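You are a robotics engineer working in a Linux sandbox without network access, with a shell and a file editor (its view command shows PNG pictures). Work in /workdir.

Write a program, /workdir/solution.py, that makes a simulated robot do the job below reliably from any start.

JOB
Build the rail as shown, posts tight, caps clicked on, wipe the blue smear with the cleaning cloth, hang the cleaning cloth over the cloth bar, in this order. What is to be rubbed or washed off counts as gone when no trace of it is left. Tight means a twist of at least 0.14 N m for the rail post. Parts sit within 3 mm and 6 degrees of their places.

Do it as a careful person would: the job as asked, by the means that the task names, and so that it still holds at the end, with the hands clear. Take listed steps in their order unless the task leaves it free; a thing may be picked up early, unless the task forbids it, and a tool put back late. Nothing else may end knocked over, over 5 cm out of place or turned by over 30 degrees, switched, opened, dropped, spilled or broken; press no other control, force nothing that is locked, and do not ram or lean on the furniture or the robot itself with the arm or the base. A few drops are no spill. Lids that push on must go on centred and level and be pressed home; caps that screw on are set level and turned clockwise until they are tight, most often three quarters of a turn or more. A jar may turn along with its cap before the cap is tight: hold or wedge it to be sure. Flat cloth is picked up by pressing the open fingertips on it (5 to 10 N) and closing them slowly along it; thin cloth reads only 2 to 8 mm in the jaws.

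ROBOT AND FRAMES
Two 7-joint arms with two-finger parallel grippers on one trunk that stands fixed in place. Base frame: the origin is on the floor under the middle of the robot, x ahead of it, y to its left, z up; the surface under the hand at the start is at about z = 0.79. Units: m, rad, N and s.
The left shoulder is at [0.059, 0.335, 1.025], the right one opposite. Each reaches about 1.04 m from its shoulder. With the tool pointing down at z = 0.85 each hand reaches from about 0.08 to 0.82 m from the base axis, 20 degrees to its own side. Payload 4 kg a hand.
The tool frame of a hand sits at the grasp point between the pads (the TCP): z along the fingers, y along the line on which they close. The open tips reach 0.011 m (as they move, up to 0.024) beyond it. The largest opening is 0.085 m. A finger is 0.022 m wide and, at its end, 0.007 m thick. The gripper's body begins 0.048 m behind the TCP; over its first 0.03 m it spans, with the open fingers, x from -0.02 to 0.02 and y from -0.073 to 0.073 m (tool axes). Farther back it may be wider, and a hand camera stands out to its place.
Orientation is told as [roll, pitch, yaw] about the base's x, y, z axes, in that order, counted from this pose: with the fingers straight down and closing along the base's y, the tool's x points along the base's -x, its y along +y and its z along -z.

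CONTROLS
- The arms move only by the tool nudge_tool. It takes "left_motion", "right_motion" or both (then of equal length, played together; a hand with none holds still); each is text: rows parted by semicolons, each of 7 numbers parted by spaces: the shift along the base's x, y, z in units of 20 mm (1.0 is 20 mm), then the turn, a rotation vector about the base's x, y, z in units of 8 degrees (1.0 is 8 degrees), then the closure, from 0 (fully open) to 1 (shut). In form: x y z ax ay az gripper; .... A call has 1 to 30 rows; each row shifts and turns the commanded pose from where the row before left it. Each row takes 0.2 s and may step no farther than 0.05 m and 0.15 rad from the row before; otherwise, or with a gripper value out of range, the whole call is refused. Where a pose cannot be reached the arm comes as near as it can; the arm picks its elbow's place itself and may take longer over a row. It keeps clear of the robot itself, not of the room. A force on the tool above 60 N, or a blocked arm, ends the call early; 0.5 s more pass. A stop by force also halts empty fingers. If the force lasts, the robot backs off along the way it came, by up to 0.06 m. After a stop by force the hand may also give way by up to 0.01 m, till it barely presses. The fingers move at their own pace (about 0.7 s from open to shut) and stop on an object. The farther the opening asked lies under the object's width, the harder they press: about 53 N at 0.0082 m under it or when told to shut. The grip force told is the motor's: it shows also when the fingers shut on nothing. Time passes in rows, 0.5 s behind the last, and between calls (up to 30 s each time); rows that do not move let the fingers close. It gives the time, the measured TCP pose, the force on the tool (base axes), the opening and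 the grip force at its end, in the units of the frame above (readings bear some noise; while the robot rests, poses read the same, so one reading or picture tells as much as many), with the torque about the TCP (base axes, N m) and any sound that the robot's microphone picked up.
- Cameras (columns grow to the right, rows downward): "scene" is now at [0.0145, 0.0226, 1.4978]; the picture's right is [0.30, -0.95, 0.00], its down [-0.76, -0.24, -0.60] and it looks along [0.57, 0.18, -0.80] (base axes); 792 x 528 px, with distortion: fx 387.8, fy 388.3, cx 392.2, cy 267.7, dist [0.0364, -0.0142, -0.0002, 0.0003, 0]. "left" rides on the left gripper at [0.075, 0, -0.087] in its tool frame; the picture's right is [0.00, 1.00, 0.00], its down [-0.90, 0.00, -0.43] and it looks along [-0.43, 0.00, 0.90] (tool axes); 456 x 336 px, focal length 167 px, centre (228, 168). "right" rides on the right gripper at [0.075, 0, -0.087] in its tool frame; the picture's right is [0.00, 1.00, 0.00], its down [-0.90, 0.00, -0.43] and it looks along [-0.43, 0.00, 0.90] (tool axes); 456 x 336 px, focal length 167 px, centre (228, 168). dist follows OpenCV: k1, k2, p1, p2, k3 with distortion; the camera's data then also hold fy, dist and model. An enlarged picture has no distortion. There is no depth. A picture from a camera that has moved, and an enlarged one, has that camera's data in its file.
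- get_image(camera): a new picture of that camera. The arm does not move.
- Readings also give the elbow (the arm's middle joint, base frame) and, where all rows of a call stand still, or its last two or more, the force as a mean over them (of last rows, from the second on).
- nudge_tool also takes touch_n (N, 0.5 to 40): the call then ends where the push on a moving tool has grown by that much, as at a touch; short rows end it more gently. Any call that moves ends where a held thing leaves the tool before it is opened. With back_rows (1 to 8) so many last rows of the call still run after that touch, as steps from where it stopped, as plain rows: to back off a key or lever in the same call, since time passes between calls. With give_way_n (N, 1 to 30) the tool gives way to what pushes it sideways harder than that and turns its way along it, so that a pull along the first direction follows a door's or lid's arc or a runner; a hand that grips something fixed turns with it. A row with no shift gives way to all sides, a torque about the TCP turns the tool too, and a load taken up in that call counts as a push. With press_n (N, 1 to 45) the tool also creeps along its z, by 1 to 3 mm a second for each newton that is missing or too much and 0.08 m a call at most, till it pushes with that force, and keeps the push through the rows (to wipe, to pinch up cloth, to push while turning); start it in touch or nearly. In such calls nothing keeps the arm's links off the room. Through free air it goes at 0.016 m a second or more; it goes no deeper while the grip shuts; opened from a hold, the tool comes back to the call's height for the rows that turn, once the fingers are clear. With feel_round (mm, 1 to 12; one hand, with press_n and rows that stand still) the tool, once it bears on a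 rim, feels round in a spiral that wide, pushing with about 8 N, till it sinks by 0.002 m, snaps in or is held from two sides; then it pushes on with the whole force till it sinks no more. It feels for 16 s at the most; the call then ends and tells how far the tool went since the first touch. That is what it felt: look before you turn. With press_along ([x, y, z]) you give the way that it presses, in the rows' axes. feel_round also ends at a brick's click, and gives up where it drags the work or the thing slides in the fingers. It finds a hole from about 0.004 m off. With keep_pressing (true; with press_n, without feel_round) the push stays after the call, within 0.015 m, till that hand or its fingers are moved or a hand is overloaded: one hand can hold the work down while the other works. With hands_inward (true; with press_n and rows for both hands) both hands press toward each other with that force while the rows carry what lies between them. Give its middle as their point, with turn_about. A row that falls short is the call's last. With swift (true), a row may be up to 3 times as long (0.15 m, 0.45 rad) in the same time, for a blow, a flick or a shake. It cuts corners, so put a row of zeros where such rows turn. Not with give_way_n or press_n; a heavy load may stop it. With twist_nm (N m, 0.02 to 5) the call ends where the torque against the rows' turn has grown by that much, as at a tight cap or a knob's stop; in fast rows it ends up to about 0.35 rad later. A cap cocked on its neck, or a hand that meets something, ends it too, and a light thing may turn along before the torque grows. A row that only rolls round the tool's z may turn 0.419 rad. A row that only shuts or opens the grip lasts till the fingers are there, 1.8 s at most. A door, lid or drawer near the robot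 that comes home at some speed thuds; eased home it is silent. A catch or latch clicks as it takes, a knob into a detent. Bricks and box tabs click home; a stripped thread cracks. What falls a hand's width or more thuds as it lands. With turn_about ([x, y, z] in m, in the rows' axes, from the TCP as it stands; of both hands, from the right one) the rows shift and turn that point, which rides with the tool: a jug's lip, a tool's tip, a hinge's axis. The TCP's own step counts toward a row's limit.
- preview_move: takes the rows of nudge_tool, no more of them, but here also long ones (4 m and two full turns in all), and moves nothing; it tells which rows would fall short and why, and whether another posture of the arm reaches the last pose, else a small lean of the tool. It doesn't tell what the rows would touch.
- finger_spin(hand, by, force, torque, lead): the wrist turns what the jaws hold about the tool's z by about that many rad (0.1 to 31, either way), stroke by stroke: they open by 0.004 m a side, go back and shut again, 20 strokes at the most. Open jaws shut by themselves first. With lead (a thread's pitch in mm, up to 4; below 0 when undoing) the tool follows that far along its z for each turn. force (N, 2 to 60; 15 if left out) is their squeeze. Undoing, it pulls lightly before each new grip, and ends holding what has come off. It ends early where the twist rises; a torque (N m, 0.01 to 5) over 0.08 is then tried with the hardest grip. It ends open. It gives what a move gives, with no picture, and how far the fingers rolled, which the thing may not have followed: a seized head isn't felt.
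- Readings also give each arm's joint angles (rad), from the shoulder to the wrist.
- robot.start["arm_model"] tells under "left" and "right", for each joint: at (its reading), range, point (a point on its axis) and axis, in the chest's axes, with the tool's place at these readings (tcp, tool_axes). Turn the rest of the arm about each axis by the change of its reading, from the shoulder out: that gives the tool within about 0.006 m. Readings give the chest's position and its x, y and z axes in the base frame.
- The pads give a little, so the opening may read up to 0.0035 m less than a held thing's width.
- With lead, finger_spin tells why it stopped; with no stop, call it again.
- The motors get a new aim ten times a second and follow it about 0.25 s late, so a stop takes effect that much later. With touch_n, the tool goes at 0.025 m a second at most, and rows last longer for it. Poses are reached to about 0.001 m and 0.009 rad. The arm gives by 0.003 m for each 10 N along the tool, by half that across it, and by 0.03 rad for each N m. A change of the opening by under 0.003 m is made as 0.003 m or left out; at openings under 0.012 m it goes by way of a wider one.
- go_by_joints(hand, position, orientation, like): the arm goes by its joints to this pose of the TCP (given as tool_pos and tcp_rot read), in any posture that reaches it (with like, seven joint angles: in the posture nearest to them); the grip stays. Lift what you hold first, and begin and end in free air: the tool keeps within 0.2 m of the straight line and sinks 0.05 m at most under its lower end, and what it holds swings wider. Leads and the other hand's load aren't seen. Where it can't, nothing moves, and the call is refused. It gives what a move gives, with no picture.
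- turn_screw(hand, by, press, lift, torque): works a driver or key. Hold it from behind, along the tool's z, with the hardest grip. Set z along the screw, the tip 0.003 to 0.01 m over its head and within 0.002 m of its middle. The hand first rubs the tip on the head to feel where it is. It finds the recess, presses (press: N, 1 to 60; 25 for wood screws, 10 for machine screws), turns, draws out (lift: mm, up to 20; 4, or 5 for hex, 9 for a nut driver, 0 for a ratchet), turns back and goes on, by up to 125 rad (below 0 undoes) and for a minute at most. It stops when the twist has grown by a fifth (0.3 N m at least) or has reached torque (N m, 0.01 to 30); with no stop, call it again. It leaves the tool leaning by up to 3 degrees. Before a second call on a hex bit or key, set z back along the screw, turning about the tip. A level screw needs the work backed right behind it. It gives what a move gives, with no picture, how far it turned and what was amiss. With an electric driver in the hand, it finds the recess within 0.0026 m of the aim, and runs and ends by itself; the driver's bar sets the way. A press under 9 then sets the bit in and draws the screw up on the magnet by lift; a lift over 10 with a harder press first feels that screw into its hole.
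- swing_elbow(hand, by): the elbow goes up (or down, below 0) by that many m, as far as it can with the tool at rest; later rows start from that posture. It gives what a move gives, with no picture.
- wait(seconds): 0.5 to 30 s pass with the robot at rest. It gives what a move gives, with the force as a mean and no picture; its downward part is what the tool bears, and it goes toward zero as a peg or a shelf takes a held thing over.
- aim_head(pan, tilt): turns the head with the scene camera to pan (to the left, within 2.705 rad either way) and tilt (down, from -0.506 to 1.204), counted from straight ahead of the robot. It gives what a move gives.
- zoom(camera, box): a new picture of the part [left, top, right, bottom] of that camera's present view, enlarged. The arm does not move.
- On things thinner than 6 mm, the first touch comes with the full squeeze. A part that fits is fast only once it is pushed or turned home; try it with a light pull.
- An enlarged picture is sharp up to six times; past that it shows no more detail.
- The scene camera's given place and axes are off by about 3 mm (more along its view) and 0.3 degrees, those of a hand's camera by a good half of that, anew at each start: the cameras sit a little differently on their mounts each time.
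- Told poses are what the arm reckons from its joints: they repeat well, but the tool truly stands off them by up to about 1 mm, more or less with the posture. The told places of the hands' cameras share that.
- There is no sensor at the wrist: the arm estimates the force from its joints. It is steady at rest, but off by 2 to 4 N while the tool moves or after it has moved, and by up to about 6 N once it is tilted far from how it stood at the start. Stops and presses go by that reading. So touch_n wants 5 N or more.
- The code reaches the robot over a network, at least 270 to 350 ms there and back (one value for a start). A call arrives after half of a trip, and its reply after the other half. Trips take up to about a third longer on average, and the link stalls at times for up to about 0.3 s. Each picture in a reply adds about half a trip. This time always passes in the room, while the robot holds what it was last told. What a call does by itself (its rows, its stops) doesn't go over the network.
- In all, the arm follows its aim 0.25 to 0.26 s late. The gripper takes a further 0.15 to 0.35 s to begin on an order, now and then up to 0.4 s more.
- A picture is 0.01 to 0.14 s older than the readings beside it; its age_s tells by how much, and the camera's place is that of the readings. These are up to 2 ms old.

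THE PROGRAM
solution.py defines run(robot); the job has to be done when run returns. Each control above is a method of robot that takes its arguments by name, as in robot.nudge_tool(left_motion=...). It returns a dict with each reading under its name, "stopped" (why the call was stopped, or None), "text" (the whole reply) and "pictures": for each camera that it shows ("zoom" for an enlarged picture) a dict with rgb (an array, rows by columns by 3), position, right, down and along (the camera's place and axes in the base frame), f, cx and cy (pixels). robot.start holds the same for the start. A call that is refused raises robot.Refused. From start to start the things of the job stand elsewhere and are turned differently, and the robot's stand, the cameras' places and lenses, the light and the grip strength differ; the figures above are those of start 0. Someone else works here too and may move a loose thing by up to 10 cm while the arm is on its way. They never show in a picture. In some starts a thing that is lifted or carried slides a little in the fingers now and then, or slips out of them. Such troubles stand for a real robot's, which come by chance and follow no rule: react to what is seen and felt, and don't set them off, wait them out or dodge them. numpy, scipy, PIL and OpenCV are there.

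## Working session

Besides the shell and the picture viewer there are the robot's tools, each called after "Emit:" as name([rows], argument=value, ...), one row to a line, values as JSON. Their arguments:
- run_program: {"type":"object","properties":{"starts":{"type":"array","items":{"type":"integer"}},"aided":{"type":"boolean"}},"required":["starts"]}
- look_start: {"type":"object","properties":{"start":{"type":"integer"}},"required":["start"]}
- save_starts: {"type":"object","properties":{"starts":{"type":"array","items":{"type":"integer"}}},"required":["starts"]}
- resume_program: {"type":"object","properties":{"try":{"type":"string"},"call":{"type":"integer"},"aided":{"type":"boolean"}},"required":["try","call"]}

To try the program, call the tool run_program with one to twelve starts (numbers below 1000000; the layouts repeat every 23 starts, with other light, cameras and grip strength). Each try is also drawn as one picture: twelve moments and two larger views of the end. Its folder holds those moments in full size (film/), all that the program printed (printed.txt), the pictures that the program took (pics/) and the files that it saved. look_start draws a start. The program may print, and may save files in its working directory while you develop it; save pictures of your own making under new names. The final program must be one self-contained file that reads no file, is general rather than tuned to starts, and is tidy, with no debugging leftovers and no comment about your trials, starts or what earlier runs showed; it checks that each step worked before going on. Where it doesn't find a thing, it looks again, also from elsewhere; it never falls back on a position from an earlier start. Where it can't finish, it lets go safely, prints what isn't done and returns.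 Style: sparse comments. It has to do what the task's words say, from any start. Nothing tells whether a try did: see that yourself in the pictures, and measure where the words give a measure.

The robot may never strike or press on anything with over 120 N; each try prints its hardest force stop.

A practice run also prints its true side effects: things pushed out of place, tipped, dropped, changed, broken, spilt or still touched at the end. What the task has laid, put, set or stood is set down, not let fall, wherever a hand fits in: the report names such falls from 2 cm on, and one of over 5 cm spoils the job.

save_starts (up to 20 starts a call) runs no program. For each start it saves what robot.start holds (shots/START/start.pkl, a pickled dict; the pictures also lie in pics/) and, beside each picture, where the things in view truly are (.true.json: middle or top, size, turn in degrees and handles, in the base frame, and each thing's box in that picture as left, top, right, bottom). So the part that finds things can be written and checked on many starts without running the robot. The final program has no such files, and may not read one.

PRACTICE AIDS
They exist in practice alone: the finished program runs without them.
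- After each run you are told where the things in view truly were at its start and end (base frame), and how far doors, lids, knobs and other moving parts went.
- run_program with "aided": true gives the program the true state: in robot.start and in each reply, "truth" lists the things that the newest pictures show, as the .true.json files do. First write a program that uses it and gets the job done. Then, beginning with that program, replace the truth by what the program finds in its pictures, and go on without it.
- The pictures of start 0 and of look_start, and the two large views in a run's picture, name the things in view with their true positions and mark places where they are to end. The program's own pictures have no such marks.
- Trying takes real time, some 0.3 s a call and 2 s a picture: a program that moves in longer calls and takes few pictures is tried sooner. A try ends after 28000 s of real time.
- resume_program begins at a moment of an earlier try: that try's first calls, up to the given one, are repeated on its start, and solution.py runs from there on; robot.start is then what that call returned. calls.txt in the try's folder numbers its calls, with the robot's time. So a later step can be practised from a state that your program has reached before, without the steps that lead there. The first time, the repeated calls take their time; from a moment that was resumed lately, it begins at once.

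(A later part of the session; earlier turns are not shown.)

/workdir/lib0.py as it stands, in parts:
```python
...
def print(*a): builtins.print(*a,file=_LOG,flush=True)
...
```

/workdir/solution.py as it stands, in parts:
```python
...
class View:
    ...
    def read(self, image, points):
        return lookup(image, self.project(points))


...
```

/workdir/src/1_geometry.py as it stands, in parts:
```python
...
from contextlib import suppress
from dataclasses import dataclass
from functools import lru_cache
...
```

```bash
cd /workdir && cat src/6_place.py
```

```text
# ---------------------------------------------------------------- the workplace and what is known of it

SURE = 0.4
ON_THE_COUNTER = (0.004, 0.004, 0, 0, 0, 0.02)
ROUGHLY_FLAT = (0.005, 0.005, 0.005, 0.004, 0.004, 0.02)
CAMERA_DOUBT = np.array([0.002] * 3 + [0.004] * 3)


class Part:
    """A part of the rail: its seat on the foot, where it was last seen, and how far it is fitted."""

    def __init__(self, shape, seat):
        self.shape, self.seat, self.how = shape, frame(seat), HANDLING[shape]
        self.pose = None
        self.seated = self.fast = False
        self.offers = 0


class Workplace:
    def __init__(self, rig):
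        self.rig, self.hand = rig, rig.hands["left"]
        self.foot = self.board = self.basin = None
        self.clutter = []
        self.unready, self.surveyed, self.rail_lost = ["right", "left"], False, False
        self.head_aims = itertools.cycle([(0.3, 0.93), (0.1, 1.0), (0.5, 0.85)])
        bar_z = FOOT_THICK + POST_BODY + BAR_RADIUS
        self.posts = [Part(POST, (-x, 0, FOOT_THICK)) for x in STUDS]
        self.bar = Part(BAR, bar_z * Z)
        caps = [Part(CAP, (-x, 0, bar_z + BAR_RADIUS + CAP_HEIGHT / 2)) for x in STUDS]
        self.parts = [Part(TRAY, RECESS_FLOOR * Z)] + self.posts + [self.bar] + caps

    # ---- the model

    def things(self, *but):
        """Solids of the foot and of the parts, in a hand or not."""
        solids = FOOT.at(self.foot)
        for part in self.parts:
            if part not in but and part.pose is not None:
                solids += part.shape.at(self.hand.pose @ self.hand.hold if part is self.hand.part else part.pose)
        return solids

    def obstacles(self, *but):
        if self.board is None:
            return []
        fixed = [s.moved(self.basin) for s in FURNITURE] + [s.moved(self.board) for s in BOARD_FITTINGS]
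        return TRUNK + fixed + self.clutter + BOARD.at(self.board) + self.things(*but)

    def is_over_counter(self, point, margin=0.04):
        top, basin = (s.moved(self.basin) for s in FURNITURE[:2])
        return top.distance(at_height(point, 0.65)) < -margin and basin.distance(at_height(point, COUNTER)) > margin / 4

    def set_foot(self, pose):
        for part in self.parts:
            if part.seated:
                part.pose = pose @ inverse(self.foot) @ part.pose
        self.foot = pose

    # ---- moving about

    def home(self, hand):
        return hand.upright(SHOULDER[hand.side] * (1, 0.95, 1) + (0.36, 0, 0.105))

    def travel(self, goal):
        hand = self.hand
        other = [solid for other in self.rig.hands.values() if other is not hand for solid in other.solids()]
        hand.move(*plan_route(hand, goal, self.obstacles(hand.part) + other, self.is_over_counter))
        if abs(np.cross(unit(apply(goal, -WRIST * Z) - SHOULDER[hand.side]), Z) @ (hand.reading("elbow") - SHOULDER[hand.side])) > 0.12:
            self.rig.call("swing_elbow", hand=hand.side, by=0.3)

    def park(self):
        """Take the working hand out of the way of the other one and of the head's view."""
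        hand = self.hand
        if hand.pose[2, 3] < 1.3:
            self.travel(self.home(hand))
            if hand.side == "right":
                hand.move(hand.upright(SHOULDER["right"] + (0.42, 0.015, 0.53), lean=1.3))

    def use(self, side):
        if side != self.hand.side:
            self.park()
            self.hand = self.rig.hands[side]
        if self.hand.pose[2, 3] > 1.3:
            self.hand.move(self.home(self.hand))
        return self.hand

    def use_for(self, point):
        """Go on with the working hand if it stands upright over this point with ease, else with the better one."""
        strains = {side: strain(side, hand.upright(point)) for side, hand in self.rig.hands.items()}
        return self.use(self.hand.side if strains[self.hand.side] < 0.3 else min(strains, key=strains.get))

    def get_ready(self):
        """Bring the next arm into the elbow-up posture, with the wrist in the middle of its range."""
        self.unready.reverse()
        hand = self.hand = self.rig.hands[self.unready[-1]]
        home = self.home(hand)
        hand.shift(max(home[2, 3] - hand.pose[2, 3], 0) * Z, step=0.03)
        self.rig.call("go_by_joints", hand=hand.side, position=home[:3, 3].tolist(), like=[0, 0.2, 0, 1.5, 0, 1.5, 0],
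                      orientation=Rotation.from_matrix(home[:3, :3] @ TOOL_DOWN).as_euler("xyz").tolist())
        self.park()
        self.unready.pop()

    def edge_home(self):
        self.hand.shift((self.home(self.hand) - self.hand.pose)[:3, 3] / 2, step=0.03)

    def look_afresh(self):
        pan, tilt = next(self.head_aims)
        self.rig.aim_head(pan, tilt)
        self.park()

    def prepare(self):
        persist(self.get_ready, lambda: not self.unready, self.edge_home, tries=8)
        persist(self.survey, lambda: self.surveyed, self.look_afresh, tries=5)
        self.take_stock()

    # ---- looking

    def wide_view(self):
        camera = self.rig.mounts["scene"]
        return self.rig.look("scene", apply(camera, Z), 2.0)

    def find_flat(self, shape, views, blockers=()):
        """The pose of the foot or the board on the counter; the fit leaves room for the head camera's errors."""
        rough = search([loop for loop, _ in shape.rims], COUNTER, views, 10, blockers)
        rough = [guess for guess in rough if self.is_over_counter(guess[:3, 3], 0.02)
                 and clearance(blockers, shape.at(guess)[0].surface(0.03)) >= 0][:3]
        fits = [fit(shape, guess, self.rig.watch("scene", shape, guess), ROUGHLY_FLAT, None, blockers) for guess in rough]
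        fits = [found for found in fits if found.quality > SURE and found.support > 1.3 * SURE]
        if not fits:
            raise Setback(f"the {shape.name} is not to be seen")
        pose = max(fits, key=lambda found: found.evidence).pose
        return frame(at_height(pose[:3, 3], COUNTER), turn(heading(pose[:3, 0]) * Z))

    def find_basin(self, views):
        found = search([BASIN_OUTLINE], COUNTER, views, 1, turns=(-0.1, 0.1), area=((0.55, 1.1), (-0.5, 0.3)))
        if not found:
            raise Setback("the basin is not to be seen")
        self.basin = found[0]

    def true_up(self, side):
        """Correct a hand's camera by views of the foot from all round."""
        hand, views = self.use(side), []
        spot = apply(self.foot, -0.05 * np.sign(SHOULDER[side][1]) * X)
        for z, roll in ((1.03, -0.6), (0.92, -1.7), (0.92, 0.0), (0.92, 1.7), (1.03, 0.9)):
            self.travel(hand.upright(at_height(spot, z), roll))
            views += [view for x in (-0.09, 0.09) for view in self.rig.look(side, apply(self.foot, x * X), 0.11)]
        (foot,), quality = fit_camera([(FOOT, self.foot)], views, CAMERA_DOUBT, loose=True)
        if quality < 0.55:
            self.rig.corrections[side][:] = np.eye(4)
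            raise Setback(f"the {side} camera's views of the foot don't agree")
        self.foot = foot

    def survey(self):
        """Find the foot, the board and the basin, and true up the three cameras on them."""
        views = self.wide_view()
        self.find_basin(views)
        foot = self.find_flat(FOOT, views)
        self.foot, self.board = foot, self.find_flat(BOARD, views, FOOT.at(foot))
        for post, peg in zip(self.posts, PEGS):
            post.pose = self.board @ frame(at_height(peg, BOARD_THICK))
        for side in ("right", "left"):
            self.true_up(side)
        self.park()
        board = fit(BOARD, self.board, self.rig.watch("left", BOARD, self.board), ON_THE_COUNTER)
        if board.quality < 0.8 * SURE:
            raise Setback("the cameras don't agree on the parts board")
        self.board = board.pose
        known = [(FOOT, self.foot), (BOARD, self.board)]
        fit_camera(known, [view for thing in known for view in self.rig.watch("scene", *thing)], 2 * CAMERA_DOUBT)
        self.find_basin(views)
        self.surveyed = True

    def viewpoint(self, target, views, blockers):
        """A pose from which the working hand's camera sees a point from a new side."""
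        hand, options = self.hand, []
        offsets = [0 * X] + [radius * level(way) for radius in (0.08, 0.16, 0.24) for way in FACINGS[::2]]
        for offset, roll in itertools.product(offsets, (0.0, -0.8, 0.8, -1.6, 1.6)):
            pose = hand.upright(at_height(target + offset, LOOK_HEIGHT), roll)
            camera = pose @ self.rig.mounts[hand.side]
            right, down, depth = apply(inverse(camera), target)
            if abs(right) < 0.8 * depth and -0.7 * depth < down < 0.15 * depth:
                news = min([0.75] + [angle_between(camera[:3, 3] - target, view.eye - target) for view in views])
                way = apart(pose[:3, 3], hand.pose[:3, 3]) + 0.1 * angle_between(pose[:3, 0], hand.pose[:3, 0])
                options.append((effort(hand.side, pose) + way + 2 * depth - 2.5 * news, pose))

        def extra(pose):
            eye = (pose @ self.rig.mounts[hand.side])[:3, 3]
            hidden = any(solid.hides(eye, target, 0.008) for solid in blockers if solid.distance(target) > 0.02)
            return 3.0 * hidden + crowding(obstacles, pose, FULL_OPENING)

        obstacles = self.obstacles()
        pose = cheapest(options, extra)[1]
        if pose is None:
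            raise Setback("there is no place to look from")
        return pose

    def inspect(self, part, guess):
        """Look at a guessed pose from several sides, and take the part to be there if its shape fits."""
        shape, blockers = part.shape, self.things(part)
        middle = apply(guess, shape.middle)
        if apart(middle, SHOULDER[self.hand.side]) > 0.65:
            self.use_for(at_height(middle, LOOK_HEIGHT))
        views = self.rig.watch("scene", shape, guess)
        for _ in range(2):
            self.travel(self.viewpoint(middle, views, self.obstacles(part)))
            views += self.rig.watch(self.hand.side, shape, guess)
        found = recognise(shape, guess, views, blockers)
        if found.quality > SURE:
            part.pose = found.pose
        return found.quality > SURE

    def overview(self):
        rig, side = self.rig, self.hand.side
        below = apply(self.hand.pose, (0.02, 0, 0.3))
        views = [view for y in (-0.1, 0.42) for view in rig.look("scene", (self.basin[0, 3] - 0.33, y, COUNTER), 0.26)]
        return views + [view for y in (-0.13, 0.13) for view in rig.look(side, below + y * self.hand.pose[:3, 1], 0.18)]

    def candidates(self, part, views):
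        """Rough poses for a part over the counter and apart from the known things, the likeliest first."""
        shape, known = part.shape, self.things(part)
        poses = [pose for pose in guesses(shape, views, known) if self.is_over_counter(apply(pose, shape.middle), -0.012)
                 and clearance(known, apply(pose, [shape.middle])) > -0.003]
        if shape in (TRAY, BAR):
            return poses
        spread = (0.004, 0.004, 0.004) + ((0.3, 0.3, 0) if shape is CAP else (0.02, 0.02, 0.02))
        fits = sorted((fit(shape, pose, views, spread, blockers=known) for pose in poses), key=lambda found: -found.quality)
        return [found.pose for found in fits if found.quality > 0.6 * SURE]

    def locate(self, part):
        """Measure a loose part where it was last seen; if it is gone, search from one place after another."""
        if part.pose is not None and self.inspect(part, part.pose):
            return
        part.pose, tried = None, []
        for spot in (self.board[:3, 3], apply(self.board, 0.25 * X), self.foot[:3, 3], apply(self.board, -0.12 * X)):
            hand = self.use_for(at_height(spot, 1.1))
            self.travel(hand.upright(at_height(spot, 1.1)))
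            for guess in self.candidates(part, self.overview())[:4]:
                if all(np.abs(guess - pose)[:3, 3].max() > 0.008 for pose in tried):
                    tried.append(guess)
                    if self.inspect(part, guess):
                        return
        raise Setback(f"the {part.shape.name} is not to be found")

    def take_stock(self):
        views = self.overview()
        for part in self.parts:
            if part.pose is None:
                part.pose = next(iter(self.candidates(part, views)), None)
        behind = apply(self.board, plan_grid(((-0.4, 0.12), (0.11, 0.4)), 0.003))
        self.clutter = clutter(self.rig.look("scene", behind.mean((0, 1)), 0.2), behind, self.things())

    def rail_shape(self):
        shape = FOOT
        for post in self.posts:
            if post.fast:
                shape = shape.joined(POST, post.seat)
        return shape

    def rail_blockers(self):
        return self.things(*(post for post in self.posts if post.fast))[len(FOOT.solids):]

    def track_rail(self, near=None, views=()):
        """Measure the rail round a point with the working hand's camera, or else all of it with the head's."""
        below = at_height(self.foot[:3, 3] if near is None else near, COUNTER + FOOT_THICK)
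        radius = 0.08 if apart(below, self.foot[:3, 3]) > 0.1 else 0.2
        views = list(views) + self.rig.look("scene" if near is None else self.hand.side, below, radius)
        found = fit(self.rail_shape(), self.foot, views, (0.003, 0.003, 0, 0, 0, 0.012), frame(below), self.rail_blockers())
        if found.quality < 0.8 * SURE:
            self.find_rail()
            raise Setback("the rail is not where it was")
        self.set_foot(found.pose)

    def find_rail(self):
        self.rail_lost = True
        self.set_foot(self.find_flat(FOOT, self.wide_view()))
        self.rail_lost = False

    def measure_hold(self):
        """Measure the part in the working hand, and its seat on the rail."""
        hand, shape = self.hand, self.hand.part.shape
        held, pads = hand.pose @ hand.hold, hand.pose @ frame(0.012 * Z)
        views = self.rig.watch(hand.side, shape, held) or self.rig.look(hand.side, apply(pads, 0.04 * X), 0.06)
        more = views if shape is CAP else self.rig.watch("scene", FOOT, self.foot) if shape is TRAY else []
        self.track_rail((self.foot @ hand.part.seat)[:3, 3], more)
        from_head = self.rig.watch("scene", shape, held)
        if shape is BAR:
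            fit_camera([(self.rail_shape(), self.foot)], from_head + self.rig.watch("scene", FOOT, self.foot), CAMERA_DOUBT / 2)
        views += from_head
        for doubt in (1, 3):
            spread = np.multiply(HANDLING[shape].play, (doubt, 1, doubt, 1, doubt, 1))
            found = fit(shape, held, views, spread, pads, self.things(hand.part))
            if found.quality > SURE:
                hand.hold = inverse(hand.pose) @ found.pose
                return
        raise Setback(f"the {shape.name} is not seen well in the hand")
```

```bash
cd /workdir && cat src/7_build.py src/9_main.py dev.py
```

```text
# ---------------------------------------------------------------- building the rail

TOUCH = 6.0
POST_TORQUE = 0.25
# The tilts at which a cap comes to rest, from how far off it settles there, and what is then left to do.
CAP_RESTS = ((0.0, 0.7, 0.0), (np.pi / 2, 0.2, 4.0), (np.pi, 0.3, 9.0))


def is_tipped(part):
    return part.shape is CAP and tilt_of(part.pose) > 0.13


class Builder:
    def __init__(self, place):
        self.place, self.rig = place, place.rig

    def entry_pose(self, part):
        """Where a part comes to rest before it is screwed or pressed home."""
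        return shifted(self.place.foot @ part.seat, {POST: THREAD_LENGTH, CAP: 0.002}.get(part.shape, 0.0) * Z)

    def seats(self, part):
        return [(0.0, pose) for pose in twins(part.shape, self.entry_pose(part))]

    def cap_rests(self, hold):
        """Poses on the board from which a cap so held settles: top up, or failing that on its side or its top."""
        rests = []
        for lean in LEANS:
            up = attitude(0, lean)[2]
            tilt = angle_between(up, hold[:3, 2])
            cost = min([cost + 3 * abs(tilt - rest) for rest, reach, cost in CAP_RESTS if abs(tilt - rest) < reach],
                       default=np.inf)
            lowest = min((apply(hold, CAP.corners) @ up).min(), (hand_points(2 * CAP_RADIUS) @ up).min() - 0.0015)
            for x, facing in itertools.product((-0.05, 0.0, 0.04, 0.15), FACINGS[::2]):
                tool = frame(apply(self.place.board, (x, 0, BOARD_THICK - lowest)), attitude(facing, lean))
                rests.append((cost + 40 * x ** 2, tool @ hold))
        return rests

    def goals(self, part, hold):
        """Where to take a part: to its seat, and a cap that isn't top up or handy first to the board."""
        if part.shape is not CAP:
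            return self.seats(part)
        rests = [(5 + cost, pose) for cost, pose in self.cap_rests(hold)]
        return rests if is_tipped(part) else rests + self.seats(part)

    def choose_grip(self, part):
        ways = [(0.0, ("left", HANDLING[part.shape])), (6.0, ("right", HANDLING[part.shape]))]
        if part.shape is CAP and abs(tilt_of(part.pose) - np.pi / 2) < 0.3:
            ways += [(cost + 2, (side, CAP_BY_FACES)) for cost, (side, _) in ways]
        best, obstacles = (np.inf, None), self.place.obstacles(part)
        for cost, (side, how) in ways:
            if cost < best[0]:
                more, grip = plan_grip(side, how, part.pose, lambda hold: self.goals(part, hold), obstacles)
                best = min(best, (cost + more, (side, how, grip)), key=lambda pair: pair[0])
        if best[1] is None:
            raise Setback(f"no hand can get a grip on the {part.shape.name}")
        return best[1]

    def pick(self, part):
        place, shape = self.place, part.shape
        side, how, grip = self.choose_grip(part)
        hand, hold = place.use(side), inverse(grip) @ part.pose
        hand.open_to(how.width + JAW_PLAY)
        place.travel(backed_off(shape, grip))
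        views = self.rig.watch(side, shape, part.pose) or self.rig.look(side, apply(grip, 0.04 * X), 0.06)
        if shape in (TRAY, BAR):
            views += self.rig.watch("scene", shape, part.pose)
        found = fit(shape, part.pose, views, (0.002, 0.002, 0.0003, 0, 0, 0.005), blockers=place.things(part))
        if found.quality < 0.8 * SURE or np.abs(found.pose - part.pose)[:3, 3].max() > 0.004:
            raise Setback(f"the {shape.name} is not where it was")
        grip = found.pose @ inverse(hold)
        if hand.follow(backed_off(shape, grip), grip, step=0.005, touch_n=TOUCH + 3):
            raise Setback(f"the fingers met something on their way to the {shape.name}")
        hand.settle(grip)
        hand.open_to(how.squeeze)
        if abs(hand.opening - how.width) > 0.0035 or hand.reading("grasp_force") < 5:
            raise Setback(f"the jaws did not close on the {shape.name}")
        hand.part, hand.hold = part, centred(how, inverse(hand.pose) @ found.pose)
        part.how, part.offers = how, 0
        hand.shift(0.035 * Z, step=0.007)

    def release_for(self, goals):
        hand = self.place.hand
        obstacles = self.place.obstacles(hand.part)
        return plan_release(hand.side, hand.part.how, hand.pose, hand.hold, goals, obstacles, limit=1.1)[1]

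    def let_go(self):
        hand = self.place.hand
        part, hand.part = hand.part, None
        part.pose = hand.pose @ hand.hold
        hand.open_to(part.how.width + JAW_PLAY)
        hand.move(backed_off(part.shape, hand.pose), step=0.012)

    def put_down(self):
        """Set the held part back where it was, or a cap on the board."""
        hand, part = self.place.hand, self.place.hand.part
        if part:
            release = self.release_for(self.cap_rests(hand.hold) if part.shape is CAP else
                                       [(0.0, pose) for pose in twins(part.shape, part.pose)])
            if release is None:
                raise Setback(f"the {part.shape.name} can't be set down as it is held")
            self.place.travel(shifted(release, 0.03 * Z))
            hand.shift(-0.033 * Z, step=0.002, touch_n=TOUCH)
            self.let_go()

    def misfit(self, lift=0.0):
        """The tool pose that seats the held part, lifted so far, and how far the part's mouths are from there."""
        hand = self.place.hand
        seat = nearest_twin(hand.part.shape, self.entry_pose(hand.part), hand.pose @ hand.hold)
        goal, mouths = shifted(seat, lift * Z) @ inverse(hand.hold), apply(hand.hold, hand.part.how.mouths)
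        return goal, apply(hand.pose, mouths) - apply(goal, mouths)

    def insert(self, part, release):
        hand, how = self.place.hand, part.how
        part.offers += 1
        self.place.travel(shifted(release, (how.entry + 0.022) * Z))
        for _ in range(4):
            self.place.measure_hold()
            hover, miss = self.misfit(how.entry + 0.005)
            if np.abs(miss).max() > 0.04 or strain(hand.side, hover) > 1.2:
                raise Setback(f"the {part.shape.name} is far from its seat")
            hand.move(shifted(hover, max(miss[:, 2].min(), 0) * Z), hover, step=0.008)
            if np.abs(miss).max() < 0.003:
                break
        aside = min(0.0008 * (part.offers - 1), 0.0016) * level(2.4 * part.offers)
        hand.settle(shifted(hover, aside), apply(hand.hold, how.mouths))
        snaps = self.rig.snaps
        hand.shift(-(how.entry + 0.011) * Z, step=0.001, touch_n=TOUCH)
        self.place.measure_hold()
        miss = self.misfit()[1]
        if miss[:, 2].max() > min(0.55 * how.entry, 0.006) or np.abs(miss[:, :2]).max() > 0.004:
            raise Setback(f"the {part.shape.name} did not slide onto its seat")
        self.let_go()
        part.seated, part.fast = True, part.shape in (TRAY, BAR) or (part.shape is CAP and self.rig.snaps > snaps)

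    def come_over(self, part, z, opening):
        """Bring an upright hand over a seated part, check the part, and give the pose on its axis at this height."""
        place = self.place
        hand = place.use_for(at_height(part.pose[:3, 3], z + 0.06))
        hand.open_to(FULL_OPENING / 2)
        place.travel(hand.upright(at_height(part.pose[:3, 3], max(z + 0.03, 1.05))))
        self.height_over_seat(part)
        hand.open_to(opening)
        return frame(at_height((place.foot @ part.seat)[:3, 3], z), hand.upright(hand.pose[:3, 3])[:3, :3])

    def height_over_seat(self, part):
        place = self.place
        views = self.rig.watch(place.hand.side, part.shape, part.pose)
        place.track_rail(part.pose[:3, 3])
        seat = place.foot @ part.seat
        found = fit(part.shape, frame(at_height(seat[:3, 3], part.pose[2, 3])),
                    views + self.rig.watch("scene", part.shape, part.pose), (0.001, 0.001, 0.003, 0.01, 0.01, 0),
                    seat, place.things(part))
        if found.quality < 0.8 * SURE:
            part.seated = False
            raise Setback(f"the {part.shape.name} is not on its seat")
        part.pose = found.pose
        return found.pose[2, 3] - seat[2, 3]

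    def tighten(self, post):
        opening = 2 * POST_RADIUS + JAW_PLAY
        grip = self.come_over(post, post.pose[2, 3] + POST_BODY - 0.009, opening)
        hand = self.place.hand
        if hand.follow(frame(at_height(grip[:3, 3], hand.pose[2, 3]), grip[:3, :3]), grip, step=0.005, touch_n=TOUCH + 3):
            raise Setback("the fingers met something on their way to the rail post")
        hand.settle(grip)
        stopped = None
        for _ in range(4):
            stopped = stopped or self.rig.call("finger_spin", hand=hand.side, by=31, force=20, torque=POST_TORQUE,
                                               lead=THREAD_PITCH)["stopped"]
        hand.stand()
        above = at_height(grip[:3, 3], 1.05)
        hand.move(frame(above, hand.pose[:3, :3]), hand.upright(above), step=0.015)
        if self.height_over_seat(post) > THREAD_LENGTH / 2 or "torque asked" not in (stopped or ""):
            raise Setback("the rail post is not screwed home")
        post.fast = True

    def click(self, cap):
        hover = self.come_over(cap, cap.pose[2, 3] + CAP_HEIGHT / 2 + tip_reach(0) + 0.006, 0.0)
        hand, snaps = self.place.hand, self.rig.snaps
        hand.move(hover, step=0.01)
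        hand.settle(hover)
        hand.shift(-0.014 * Z, step=0.002, touch_n=TOUCH)
        for force in (30, 45):
            if self.rig.snaps == snaps:
                hand.stand(10, press_n=force)
        hand.move(shifted(hover, 0.03 * Z), step=0.01)
        if self.height_over_seat(cap) > 0.001 and self.rig.snaps == snaps:
            raise Setback("the end cap did not click")
        cap.fast = True

    def advance(self, part):
        """Do the next thing that this part needs."""
        place = self.place
        if place.hand.part:
            release = self.release_for(self.seats(part))
            if release is None or is_tipped(part) or part.offers >= 5 or place.rail_lost:
                self.put_down()
            else:
                self.insert(part, release)
        elif place.rail_lost:
            place.look_afresh()
            place.find_rail()
        elif part.seated:
            (self.tighten if part.shape is POST else self.click)(part)
        else:
            place.locate(part)
            if part.shape is CAP:
                axes = turn(heading(part.pose[:3, 2]) * Z) @ turn(tilt_of(part.pose) * is_tipped(part) * Y)
                part.pose = frame(part.pose[:3, 3], axes)
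            self.pick(part)

    def recover(self):
        """After a setback, get the hand clear and find out whether it still holds its part."""
        hand = self.place.hand
        if hand.part and abs(hand.opening - hand.part.how.width) > 0.0035:
            hand.part.pose, hand.part = None, None
            self.rig.call("wait", seconds=2)
        if not hand.part:
            hand.open_to(hand.opening + JAW_PLAY)
            hand.shift(-0.04 * hand.pose[:3, 2] * (hand.pose[2, 3] < 1.05))
        elif clearance(self.place.obstacles(hand.part), apply(hand.pose @ hand.hold, hand.part.shape.corners)) < 0.015:
            hand.shift(0.03 * Z)

    def build(self):
        for part in self.place.parts:
            persist(lambda: self.advance(part), lambda: part.fast, self.recover, tries=24)


# ---------------------------------------------------------------- the job

def run(robot):
    place = Workplace(Rig(robot))
    builder, cleaner = Builder(place), Cleaner(place)
    to_do = ["build the rail", "wipe the blue smear", "hang the cleaning cloth over the bar"]
    try:
        place.prepare()
        with suppress(Setback):
            cleaner.find_smear()
        builder.build()
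        to_do.pop(0)
        persist(cleaner.wipe, lambda: cleaner.wiped, cleaner.recover, tries=6)
        to_do.pop(0)
        persist(cleaner.hang, lambda: cleaner.hung, cleaner.recover, tries=8)
    except Setback as setback:
        for step in (builder.put_down, cleaner.put_down, place.park):
            with suppress(Setback):
                step()
        print(f"Stopped: {setback}. Not done: {', '.join(to_do)}.")
    else:
        print("The rail is built, the smear is wiped off and the cloth hangs over the bar.")


# ================================================================ DEV HARNESS
import pickle, time, traceback, sys, functools
np.set_printoptions(precision=4, suppress=True, linewidth=200)
_LOG = open('log.txt', 'w'); _G = {'n': 0, 'calls': 0, 'depth': 0}; _FITS = []; _VIEWS = []
def log(*a): print(f"[{_G['calls']} {_G['rig'].state['time'] if 'rig' in _G else 0:.0f}s]" + ' ' * _G['depth'], *a, file=_LOG, flush=True)
def ps(p): return 'None' if p is None else f"({p[0,3]*1000:.1f} {p[1,3]*1000:.1f} {p[2,3]*1000:.1f} yaw {np.degrees(heading(p[:3,0])):.1f} tilt {np.degrees(angle_between(p[:3,2],Z)):.1f})"
def _short(a):
    if isinstance(a, np.ndarray) and a.shape == (4, 4): return ps(a)
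    if isinstance(a, Part): return a.shape.name
    if isinstance(a, Shape): return a.name
    if isinstance(a, Handling): return f'{a.shape.name} w{a.width}'
    if isinstance(a, Fit): return f"{ps(a.pose)} q={a.quality:.2f}"
    if isinstance(a, (float, np.floating)): return f"{a:.4f}"
    if isinstance(a, (str, int, bool, np.bool_)) or a is None: return str(a)
    if isinstance(a, np.ndarray) and a.size < 10: return str(a).replace('\n', '')
    if isinstance(a, (tuple, list)) and len(a) < 7: return '[' + ' '.join(_short(x) for x in a) + ']'
    return '.'
def _trace(owner, name):
    f = owner[name] if isinstance(owner, dict) else getattr(owner, name)
    @functools.wraps(f)
    def g(*a, **k):
        log(name, *[x for x in map(_short, a) if x != '.']); _G['depth'] += 1; t = time.process_time()
        try:
            r = f(*a, **k)
            if r is not None: log('->', _short(r), f'cpu {time.process_time()-t:.1f}')
            return r
        finally: _G['depth'] -= 1
    if isinstance(owner, dict): owner[name] = g
    else: setattr(owner, name, g)
def _vid(v):
    if not hasattr(v, 'n'):
        v.n = len(_VIEWS); _VIEWS.append((cv2.imencode('.png', v.rgb)[1], v.told, v.f, v.centre, [(s.pose, s.half, s.is_round) for s in v.blockers]))
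    return v.n, v.correction.copy()
_fit = fit
def fit(shape, pose, views, spread, about=None, blockers=(), **k):
    r = _fit(shape, pose, views, spread, about, blockers, **k); who = sys._getframe(1).f_code.co_name
    if who not in ('candidates', '<genexpr>', '<listcomp>', '<lambda>') and not (who == 'recognise' and shape is CAP):
        _FITS.append(dict(who=who, shape=shape.name, nsolids=len(shape.solids), pose=pose, views=[_vid(v) for v in views], spread=spread, about=about, blockers=[(s.pose, s.half, s.is_round) for s in blockers], out=r.pose, q=r.quality))
        log(f'fit#{len(_FITS)-1} {who} {shape.name} v{len(views)} {ps(r.pose)} d={np.round((r.pose-pose)[:3,3]*1000,1)} q={r.quality:.2f}')
    return r
_recognise = recognise
def recognise(shape, guess, views, blockers=()):
    r = _recognise(shape, guess, views, blockers)
    if True:
        _FITS.append(dict(who='recognise', shape=shape.name, nsolids=1, pose=guess, views=[_vid(v) for v in views], spread=None, about=None, blockers=[(s.pose, s.half, s.is_round) for s in blockers], out=r.pose, q=r.quality))
        log(f'fit#{len(_FITS)-1} recognise {shape.name} v{len(views)} {ps(r.pose)} q={r.quality:.2f}')
    return r
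_cand = Workplace.candidates
def _c(self, part, views):
    _FITS.append(dict(who='candidates', shape=part.shape.name, nsolids=1, pose=None, views=[_vid(v) for v in views], spread=None, about=None, blockers=[(s.pose, s.half, s.is_round) for s in self.things(part)], out=None, q=0, basin=self.basin)); return _cand(self, part, views)
Workplace.candidates = _c
_cloth_on = cloth_on
def cloth_on(views, grid, blockers=()):
    r = _cloth_on(views, grid, blockers); keep('cloth', views, grid=grid.astype('f4'), pts=r)
    log(f'cloth#{len(_FITS)-1}', len(r), *((r.mean(0), r.min(0), r.max(0)) if len(r) else ())); return r
_blue = blueness
def blueness(*a):
    r = _blue(*a); log('blue', np.nanmax(r), np.isnan(r).mean()); return r
_call = Rig.call
def _logged(self, name, **k):
    _G['rig'] = self; r = _call(self, name, **k); _G['calls'] += 1
    if name not in ('zoom', 'get_image'):
        ex = [l for l in r['text'].split('\n') if l and not l.startswith(('left_', 'right_', 'chest', 'head', 'time', 'left joints allow', 'right joints allow', 'truth'))]
        h = k.get('hand') or ('left' if 'left_motion' in k else 'right'); H = self.hands[h]
        log(f"~ {name[:5]} {h[0]} {ps(H.pose)} F{H.reading('ft_force')} w{H.opening:.4f} g{H.reading('grasp_force')} q{np.round(H.reading('joint angles'),1)} e{np.round(H.reading('elbow'),2)}", {a: b for a, b in k.items() if 'motion' not in a} or '')
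        for l in ex: log('!', l[:150])
    return r
Rig.call = _logged
def _init(self, *a): Exception.__init__(self, *a); log('SETBACK', *a)
Setback.__init__ = _init
for _n in ('survey', 'inspect', 'locate', 'candidates', 'park'): _trace(Workplace, _n)
for _n in ('pick', 'insert', 'put_down', 'let_go', 'tighten', 'click', 'recover', 'misfit', 'height_over_seat'): _trace(Builder, _n)
for _n in ('wipe','find_cloth','take_cloth','drape','covers_bar','recover'): _trace(Cleaner, _n)
for _n in ('plan_grip', 'fit_camera'): _trace(globals(), _n)
_run = run
def run(robot):
    try: (globals().get('dev_run') or _run)(robot); log('FINISHED')
    except Exception: log('CRASH', traceback.format_exc())
    finally: pickle.dump((_VIEWS, _FITS), open('fits.pkl', 'wb'))
def keep(tag, views, **k):
    _FITS.append(dict(who=tag, shape=CAP.name, nsolids=1, pose=None, views=[_vid(v) for v in views], spread=None, about=None, blockers=[], out=None, q=0, **k))
def truth(rig, name): return [t for t in rig.state.get('truth', []) if t['name'] == name]
def fake(robot, foot, basin):
    place = Workplace(Rig(robot)); place.foot = foot; place.basin = basin; place.board = frame(basin[:3, 3] + (-0.365, 0.552, 0), turn(-np.pi / 2 * Z))
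    for p in place.parts: p.pose, p.seated, p.fast = place.foot @ p.seat, True, True
    return place
```

```bash
cd /workdir && cat src/8_cloth.py; cat off.py ed.py sb lg /tmp/a.py
```

```text
# ---------------------------------------------------------------- wiping, and hanging up the cloth

BASIN_INSIDE = ((-0.18, 0.11), (-0.33, 0.34))
CLOTH_THICK, CLOTH_HALF, HEM = 0.014, 0.15, 0.02
WIPE_FORCE, WIPE_OPENING, PINCH_OPENING = 10, 0.035, 0.05
WIPE_STROKES = ((-0.012, 0), (-0.012, 0.025), (-0.012, -0.02), (0.012, -0.02), (0.012, 0.025), (0, 0))


def largest_patch(mask, slimming):
    labels = ndimage.label(ndimage.binary_opening(ndimage.binary_fill_holes(mask), iterations=slimming))[0]
    return (labels > 0) & (labels == np.bincount(labels[labels > 0], minlength=1).argmax())


def cloth_on(views, grid, blockers=()):
    """The points of a grid at which one of the views shows the cloth, known by its check pattern."""
    found = (0.0, np.zeros((0, 3)))
    for view in views:
        image, seen = plan_view(view, grid, blockers)
        light = image.mean(-1) - cv2.GaussianBlur(image.mean(-1), (0, 0), 2)
        pattern = cv2.medianBlur(np.sqrt(np.maximum(cv2.cornerMinEigenVal(light, 5), 0)), 5) * seen
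        plain = np.percentile(pattern[seen], 25) if seen.any() else np.inf
        checked = cv2.erode(cv2.blur(pattern, (5, 5)), np.ones((17, 17)), borderValue=0).max()
        if checked > max(2.6 * plain, 0.12, found[0]):
            found = (checked, grid[ndimage.binary_erosion(largest_patch(pattern > 0.62 * checked, 6))])
    return found[1]


def blueness(view, grid, blockers=()):
    """How much bluer than its surroundings each point of a grid looks; NaN where it is hidden."""
    image, seen = plan_view(view, grid, blockers)
    blue = cv2.GaussianBlur(2 * np.log(image[..., 2] / image[..., 0]), (0, 0), 1.5)
    return np.where(seen, blue - np.median(blue[seen] if seen.any() else 0), np.nan)


class Cleaner:
    def __init__(self, place):
        self.place, self.rig, self.hand = place, place.rig, place.rig.hands["right"]
        self.smear = self.cloth = None
        self.wiped = self.hung = False
        self.pinches = 0

    def find_smear(self):
        basin = self.place.basin
        grid = apply(basin, plan_grid(BASIN_INSIDE, BASIN_DECK - COUNTER))
        for y in (None, -0.24, 0.0):
            views = self.rig.look("scene", basin[:3, 3], 0.3) if y is None else self.look_down(apply(basin, (-0.06, y, 0)))
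            for view in views:
                points = grid[largest_patch(blueness(view, grid, self.place.things()) > 0.12, 2)]
                if len(points) > 150:
                    self.smear = points.mean(0)
                    return
        raise Setback("the blue smear is not to be seen")

    def look_down(self, point):
        hand, obstacles = self.place.use("right"), self.place.obstacles()
        poses = [frame(at_height(point - back * X, z), attitude(0, 0.25)) for z in (0.96, 1.07) for back in (0.1, 0.04, 0.16)]
        pose = cheapest(enumerate(poses), lambda pose: crowding(obstacles, pose, FULL_OPENING) + effort("right", pose))[1]
        if pose is None:
            raise Setback("there is no place to look from")
        hand.open_to(WIPE_OPENING)
        self.place.travel(pose)
        return self.rig.look("right", point, 0.16)

    def cloth_near(self, point, views):
        grid = plan_grid([(middle - 0.2, middle + 0.2) for middle in point[:2]], BASIN_DECK + CLOTH_THICK)
        points = cloth_on(views, grid, self.place.things()[len(FOOT.solids) + 1:])
        if len(points) < 600:
            raise Setback("the cleaning cloth is not where it was")
        return points

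    def find_cloth(self):
        """The points that the lying cloth covers: sought by the head's camera, measured by the hand's."""
        place = self.place
        grid = apply(place.basin, plan_grid(((-0.5, 0.12), (-0.4, 0.34)), CLOTH_THICK))
        for _ in range(2):
            views = [view for x in (0, -0.33) for view in self.rig.look("scene", apply(place.basin, x * X), 0.3)]
            points = cloth_on(views, grid)
            if len(points) > 600:
                return self.cloth_near(points.mean(0), self.look_down(points.mean(0) - 0.03 * X))
            place.park()
        raise Setback("the cleaning cloth is not to be found")

    def reach(self, points, opening, facings=(0.0,)):
        """The (cost, tool pose) with the fingertips at the first point, leaning so that they can go to the others too."""
        options, obstacles = [], self.place.obstacles()
        for facing, lean in itertools.product(facings, (0.1, 0.2, 0.3, 0.4, 0.5)):
            poses = [frame(point, attitude(facing, lean)) @ frame(-tip_reach(opening) * Z) for point in points]
            options.append((effort("right", *poses) + lean + abs(facing), poses))
        cost, poses = cheapest(options, lambda poses: sum(crowding(obstacles, pose, opening) for pose in poses))
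        return cost, poses and poses[0]

    def wipe(self):
        """Press on the cloth, rub it to and fro over the smear, slide it off again and look for what is left."""
        if self.smear is None:
            self.find_smear()
        hand, start, rest = self.hand, self.find_cloth().mean(0), self.smear + (0.105, -0.015, 0)
        hover = self.reach([at_height(start, 0.855), at_height(self.smear, 0.825)], WIPE_OPENING)[1]
        if hover is None:
            raise Setback("the cleaning cloth is out of reach")
        self.place.travel(hover)
        hand.shift(-0.1 * Z, step=0.005, touch_n=TOUCH + 1)
        spots, steps = [start] + [self.smear + (x, y, 0) for x, y in WIPE_STROKES] + [rest], []
        for a, b in zip(spots, spots[1:]):
            count = int(apart(a, b) / 0.018) + 1
            steps += [(at_height(b - a, 0) / count, 0 * Z)] * count
        hand.nudge(steps, press_n=WIPE_FORCE)
        hand.shift(0.05 * Z, step=0.025)
        views = self.look_down(self.smear + 0.065 * X)
        self.cloth = self.cloth_near(rest, views)
        grid = plan_grid([(middle - 0.036, middle + 0.036) for middle in self.smear[:2]], BASIN_DECK)
        is_bare = np.linalg.norm(self.cloth - self.smear, axis=1).min() > 0.035
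        self.wiped = is_bare and (blueness(views[0], grid)[np.linalg.norm(grid - self.smear, axis=2) < 0.033] < 0.05).all()

    def holds_cloth(self):
        return self.hand.closure == 1 and self.hand.opening > 0.0015

    def take_cloth(self):
        """Pinch the cloth at a corner, that of its fold where it can be reached, and lift it so that it falls open."""
        hand, points, self.cloth = self.hand, self.find_cloth() if self.cloth is None else self.cloth, None
        middle, inset = points.mean(0), 0.017 + 0.01 * min(self.pinches, 3)
        self.pinches += 1
        corners = [points[np.argmax(points @ level(way))] for way in FACINGS[::3]]
        spots = [(-100 * (apart(corner, middle) + (corner - middle) @ (0.3, 0.3, 0)), corner + inset * unit(middle - corner))
                 for corner in corners]

        def approach(spot):
            return self.reach([at_height(spot, z) for z in (0.84, 0.82, 0.9)], PINCH_OPENING, (0.0, 1.5, -1.5))

        spot = cheapest(spots, lambda spot: approach(spot)[0])[1]
        if spot is None:
            raise Setback("the cleaning cloth is out of reach")
        hover = approach(spot)[1]
        hand.open_to(PINCH_OPENING)
        self.place.travel(shifted(hover, 0.015 * Z))
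        hand.shift(-0.16 * Z, step=0.006, touch_n=TOUCH)
        hand.open_to(0)
        hand.follow(shifted(hover, 0.02 * Z))
        if not self.holds_cloth():
            raise Setback("the jaws did not close on the cleaning cloth")
        inward = min(0.0, self.place.basin[0, 3] - 0.06 - hover[0, 3])
        tops = [frame(at_height(hover[:3, 3] + inward * X, 1.1), attitude(heading(hover[:3, 0]), lean)) for lean in LEANS]
        self.place.travel(min(tops, key=lambda top: strain("right", top)))

    def upright_grid(self, y, top):
        """A grid in a plane along the bar, from a height over the foot downward."""
        grid = plan_grid(((-top, 0.0), (-0.17, 0.17)), y)
        return apply(self.place.foot, grid[..., [1, 2, 0]] * (1, 1, -1))

    def drape(self):
        """Carry the cloth against the bar, so high that only its long flap stays behind, and lower it till it is even."""
        hand, place, bar_z = self.hand, self.place, self.place.bar.seat[2, 3]
        place.track_rail()
        side, along = np.sign(apply(inverse(place.foot), hand.pose[:3, 3])[1]), 0.0

        def pinch_at(beyond, above, lean=0.1):
            return place.foot @ frame((along, -side * beyond, bar_z + above), attitude(np.pi, lean)) @ frame(-0.02 * Z)

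        lean = min((0.1, 0.25, 0.4, 0.55), key=lambda lean: strain("right", pinch_at(-0.08, 0.125, lean)) + lean)
        gap = abs(apply(inverse(place.foot), hand.pose[:3, 3])[1])
        hand.follow(shifted(hand.pose, side * max(0.12 - gap, 0) * place.foot[:3, 1]),
                    pinch_at(-0.12, 0.11, lean + 0.15), pinch_at(-0.07, 0.125, lean), step=0.04)
        place.track_rail()
        pinch = apply(inverse(place.foot) @ hand.pose, 0.02 * Z)
        hanging = cloth_on(self.rig.look("scene", hand.pose[:3, 3] - 0.15 * Z, 0.2), self.upright_grid(*pinch[1:]))
        span = 0.037
        if len(hanging):
            hanging = apply(inverse(place.foot), hanging) - pinch
            along, length = np.clip(-hanging[:, 0].mean(), -0.04, 0.04), HEM - np.percentile(hanging[:, 2], 1)
            span = length - CLOTH_HALF if length > 0.24 else span
        hand.follow(pinch_at(-0.07, 0.125, lean), pinch_at(0, 0.125, lean), pinch_at(0.06, 0.11), step=0.02)
        hand.follow(pinch_at(0.03, max(0.1, span)), pinch_at(0.75 * span, 0.75 * span), pinch_at(span, 0.01), step=0.012)
        hand.open_to(0.03)
        hand.move(shifted(hand.pose, 0.07 * Z - 0.01 * side * place.foot[:3, 1]), place.home(hand), step=0.04)
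        self.hung = self.covers_bar()

    def covers_bar(self):
        """Whether the head's camera shows cloth that hangs from the bar and hides a stretch of it."""
        place, bar_z = self.place, self.place.bar.seat[2, 3]
        views, grid = self.rig.look("scene", apply(place.foot, 0.13 * Z), 0.2), self.upright_grid(0, bar_z + 0.03)
        points = apply(inverse(place.foot), cloth_on(views, grid))
        on_bar = points[np.abs(points[:, 2] - bar_z) < BAR_RADIUS, 0]
        if not len(on_bar) or points[:, 2].min() > bar_z - 0.06:
            return False
        ends = np.percentile(on_bar, (10, 90))
        stretch = Shape(BAR.name, [rod(ends[0] * X, ends[1] * X + 0.001 * X, BAR_RADIUS)], [], [])
        return fit(stretch, place.bar.pose, views, (0, 0.002, 0.002, 0, 0, 0)).support < 0.5

    def hang(self):
        if not self.holds_cloth():
            self.take_cloth()
        self.drape()

    def put_down(self):
        if self.holds_cloth():
            self.place.travel(frame(at_height(self.smear + 0.04 * X, 1.05), attitude(0, 0.4)))
            self.hand.shift(-0.21 * Z, touch_n=TOUCH)
            self.hand.open_to(WIPE_OPENING)

    def recover(self):
        self.cloth = None
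        if not self.holds_cloth():
            self.hand.open_to(WIPE_OPENING)
        self.hand.shift(0.04 * Z * (self.hand.pose[2, 3] < 1.05))
import pickle,glob,time
for f in sorted(glob.glob('/workdir/src/[1-9]*.py')): exec(compile(open(f).read(),f,'exec'))
np.set_printoptions(precision=4,suppress=True,linewidth=170)
def load(s):
    D,st=pickle.load(open(f'/workdir/runs/014_start{s}/data.pkl','rb'))
    cor={'left':np.eye(4),'scene':np.eye(4)}; V={}
    for tag,cam,q,state in D: V.setdefault(tag,[]).append(View(q,cor[cam],robot_solids(state,'left')+robot_solids(state,'right')))
    T={}
    for t in st['truth']:
        if 'yaw' in t:
            c=np.array(t['centre'])
            if t['name'] not in('cloth bar','end cap'): c[2]=t['foot_top_z'][0]
            T.setdefault(t['name'],[]).append(frame(c,turn(np.radians(t['yaw'])*Z)))
    return V,T,cor
def draw(view,items,k=1):
    im=cv2.resize((255*(view.rgb/255)**0.7).astype('u1'),None,fx=k,fy=k,interpolation=cv2.INTER_CUBIC)
    for shape,pose in items:
        for u,v in (view.project(outline(shape,pose,view)[0])+0.5)*k: cv2.circle(im,(int(u),int(v)),0 if k==1 else 1,(255,0,0),-1)
    return im
def save(ims,cols,f='/tmp/m.png'):
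    H=max(i.shape[0] for i in ims);W=max(i.shape[1] for i in ims); M=np.zeros((H*((len(ims)-1)//cols+1),W*cols,3),'u1')
    for k,i in enumerate(ims): M[k//cols*H:k//cols*H+i.shape[0],k%cols*W:k%cols*W+i.shape[1]]=i if i.ndim==3 else i[...,None]
    cv2.imwrite(f,M[...,::-1])
def ps(p): return f"{np.round(p[:3,3]*1000,1)} yaw {np.degrees(heading(p[:3,0])):.2f} tilt {np.degrees(angle_between(p[:3,2],Z)):.1f}"
def fits(run,who=None,name=None,idx=None):
    VS,FS=pickle.load(open(f'/workdir/runs/{run}/fits.pkl','rb'))
    for i,f in enumerate(FS):
        if (who and f['who'] not in who) or (name and f['shape'] not in name) or (idx is not None and i not in idx): continue
        vs=[]
        for n,cor in f['views']:
            png,told,ff,c,bl=VS[n]
            vs.append(View(dict(rgb=cv2.imdecode(png,1),position=told[:3,3],right=told[:3,0],down=told[:3,1],along=told[:3,2],f=ff[0],fy=ff[1],cx=c[0]+.5,cy=c[1]+.5),cor,[Solid(*b) for b in bl]))
        g=dict(f,i=i,run=run,views=vs,blockers=[Solid(*b) for b in f['blockers']])
        S={s.name:s for s in (FOOT,TRAY,POST,BAR,CAP,BOARD,CAP_HOLE)}[f['shape']]
        if S is FOOT:
            for x in (STUD_X,-STUD_X)[:(f['nsolids']-3)//2]: S=S.joined(POST,frame((x,0,FOOT_THICK)))
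        g['S']=S; yield g
def show(f,pose=None,S=None):
    return [cv2.resize(draw(v,[(S or f['S'],f['out'] if pose is None else pose)],2 if v.rgb.shape[1]<500 else 1.15),(456,336),interpolation=cv2.INTER_AREA) for v in f['views']]
import json
def pic(path):
    j=json.load(open(path.replace('.png','.json'))); j['rgb']=cv2.imread(path)[...,::-1].copy()
    return View(j,np.eye(4),[])
def jet(a): return cv2.applyColorMap((255*a.clip(0,1)).astype('u1'),cv2.COLORMAP_JET)[...,::-1]
def truths(s):
    t=json.load(open(f'/workdir/shots/{s%23}/pics/000_scene.true.json')); return t if isinstance(t,list) else t.get('things',t)
class FakeRig:
    def __init__(s):
        s.state={}; s.hands={k:Hand(s,k) for k in SHOULDER}
def offplace(s,built=4):
    T=truths(s); d={k['name']:k for k in T}; p=Workplace(FakeRig())
    p.basin=frame(at_height(np.array(d['blue smear']['centre'])+(0.106,0.243,0),COUNTER))
    y=np.radians(d['rail foot']['yaw']); y=y-np.pi if y>0 else y
    p.foot=frame(at_height(d['rail foot']['centre'],COUNTER),turn(y*Z))
    t=d['drip tray']; R=turn(np.radians(t['yaw'])*Z); p.board=frame(at_height(t['centre']+R@(0,0.006,0),COUNTER),R)
    for k,q in enumerate(p.parts):
        if k<built: q.pose,q.seated,q.fast=p.foot@q.seat,True,True
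    return p,Builder(p)
def ed(f,*reps):
    import glob; f=glob.glob(f'/workdir/src/{f}*')[0] if isinstance(f,int) else f
    s=open(f).read()
    for a,b in zip(reps[::2],reps[1::2]):
        if '...' in a and a.count('\n')==0 and a not in s:
            x,y=a.split('...'); assert s.count(x)==1,(x,s.count(x)); i=s.index(x); j=s.index(y,i+1) if y else len(s); s=s[:i]+b+s[j:]
        else:
            assert s.count(a)==1,(a,s.count(a)); s=s.replace(a,b)
    open(f,'w').write(s)
#!/bin/bash
for d in runs/$1_start*; do echo "== $d"; grep "SETBACK\|thud\|CRASH" $d/log.txt | sed 's/; the commanded.*//' | awk '{c=$1; $1="";$2=""; if($0==p){n++} else {if(p!="")print pc p (n>1?" x" n:""); p=$0; pc=c; n=1}} END{if(p!="")print pc p (n>1?" x" n:"")}' | sed 's/SETBACK //' | cut -c1-110 | head -${2:-12}; done
#!/bin/bash
# lg run from to : compact log
sed -n "$2,$3p" runs/$1/log.txt | sed 's/ q\[[^]]*\]//; s/ F\[[^]]*\]//; s/ e\[[^]]*\]//; s/; the commanded.*//; s/ cpu .*//' | grep -v "misfit\|^\[[0-9]* [0-9]*s\] *-> \[(.*\[\[" | awk '{k=$3 $4 $5; if ($3=="~" && k==pk && $0 !~ /\{/) {last=$0; n++} else {if(n){print last " (x" n ")"}; n=0; print}; pk=k} END{if(n)print last}' | cut -c1-${4:-190}
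exec(open('/workdir/off.py').read())
for s in range(23):
    p,b=offplace(s); print(s,'foot-board gap %.3f'%min(FOOT.at(p.foot)[0].distance(BOARD.at(p.board)[0].surface(0.01))),end=' ')
    if s%4==3: print()
def setup(s):
    p,b=offplace(s); f=list(fits(f'021_start{s}',who=['candidates']))[-1]
    p.clutter=clutter(f['views'][1:2],apply(p.board,plan_grid(((-0.4,0.12),(0.11,0.4)),0.003)),f['blockers']); return p,b
for s,pos,yaw,tilt in [(6,(0.562,0.406,0.7984),0,0),(10,(.548,.397,.7984),0,0),(18,(.599,.580,.8023),50,90),(11,(.452,.07,.7984),0,180)]:
    p,b=setup(s); c=p.parts[4]; c.pose=frame(pos,turn(np.radians(yaw)*Z)@turn(np.radians(tilt)*Y)); t=time.time()
    try:
        side,how,g=b.choose_grip(c); hold=inverse(g)@c.pose; r=plan_release(side,how,g,hold,b.goals(c,hold),p.obstacles(c)); print(s,side,how.width,ps(g),'->',r[0],ps(r[1]@hold))
    except Setback as e: print(s,e,[(ps(x.pose),x.half) for x in p.clutter])
    print('  cpu',time.time()-t)
```

```bash
cd /workdir && sed -i 's/^from dataclasses import dataclass$/from dataclasses import dataclass, replace/' src/1_geometry.py && cat > chk.py <<'EOF'
import ast,builtins,sys,symtable
src=open('/workdir/solution.py').read()
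top=symtable.symtable(src,'s','exec')
defined={s.get_name() for s in top.get_symbols() if s.is_assigned() or s.is_imported() or s.is_namespace()}
used=set()
def walk(t):
    for s in t.get_symbols():
        if s.is_referenced() and (s.is_global() or t is top):
            used.add(s.get_name())
            if s.get_name() not in defined and not hasattr(builtins,s.get_name()): print('UNDEFINED',s.get_name(),'in',t.get_name())
    for c in t.get_children(): walk(c)
walk(top)
if 'DEV HARNESS' not in src:
    print('unused:',sorted(defined-used-{'run'}))
    tree=ast.parse(src); attrs={n.attr for n in ast.walk(tree) if isinstance(n,ast.Attribute) and isinstance(n.ctx,ast.Load)}
    print('unused methods:',[f.name for c in ast.walk(tree) if isinstance(c,ast.ClassDef) for f in c.body if isinstance(f,ast.FunctionDef) and f.name not in attrs and not f.name.startswith('__')])
    print('long lines:',[i+1 for i,l in enumerate(src.split('\n')) if len(l)>125])
EOF
cat > mk <<'EOF'
#!/bin/bash
cd /workdir; cat src/[1-9]*.py "$@" > solution.py; python3 chk.py; wc -l solution.py
EOF
./mk; ./mk dev.py; python3 /tmp/a.py
```

```text
unused: ['STUD_TOP']
unused methods: []
long lines: [380, 1032, 1251, 1545]
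1716 solution.py
1804 solution.py
0 foot-board gap 0.042 1 foot-board gap 0.058 2 foot-board gap 0.065 3 foot-board gap 0.042 
4 foot-board gap -0.006 5 foot-board gap 0.067 6 foot-board gap 0.078 7 foot-board gap 0.054 
8 foot-board gap 0.036 9 foot-board gap 0.053 10 foot-board gap 0.067 11 foot-board gap 0.054 
12 foot-board gap 0.050 13 foot-board gap 0.067 14 foot-board gap 0.072 15 foot-board gap 0.061 
16 foot-board gap 0.044 17 foot-board gap 0.041 18 foot-board gap 0.052 19 foot-board gap 0.062 
20 foot-board gap 0.072 21 foot-board gap 0.035 22 foot-board gap 0.057 6 left 0.0246 [567.9 406.  817.6] yaw 0.00 tilt 162.8 -> 2.0529691893281496 [ 366.3 -304.5 1006.4] yaw 98.00 tilt 0.0
  cpu 0.9732141494750977
10 left 0.0246 [559.1 394.  817.2] yaw -15.00 tilt 148.5 -> 1.1285700500514295 [ 430.8 -308.  1006.4] yaw 164.00 tilt 0.0
  cpu 0.9983620643615723
18 no hand can get a grip on the end cap [('[709. 801. 808.] yaw 0.00 tilt 0.0', array([0.029, 0.009, 0.018])), ('[680.1 692.8 808. ] yaw 68.84 tilt 0.0', array([0.0298, 0.0523, 0.018 ])), ('[661.6 544.  808. ] yaw 7.77 tilt 0.0', array([0.0477, 0.0576, 0.018 ]))]
  cpu 0.2976977825164795
11 left 0.0246 [452.   70.  816.6] yaw 45.00 tilt 180.0 -> 14.410809015000057 [387.  313.9 806.4] yaw -165.00 tilt 180.0
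  cpu 6.186882972717285
```

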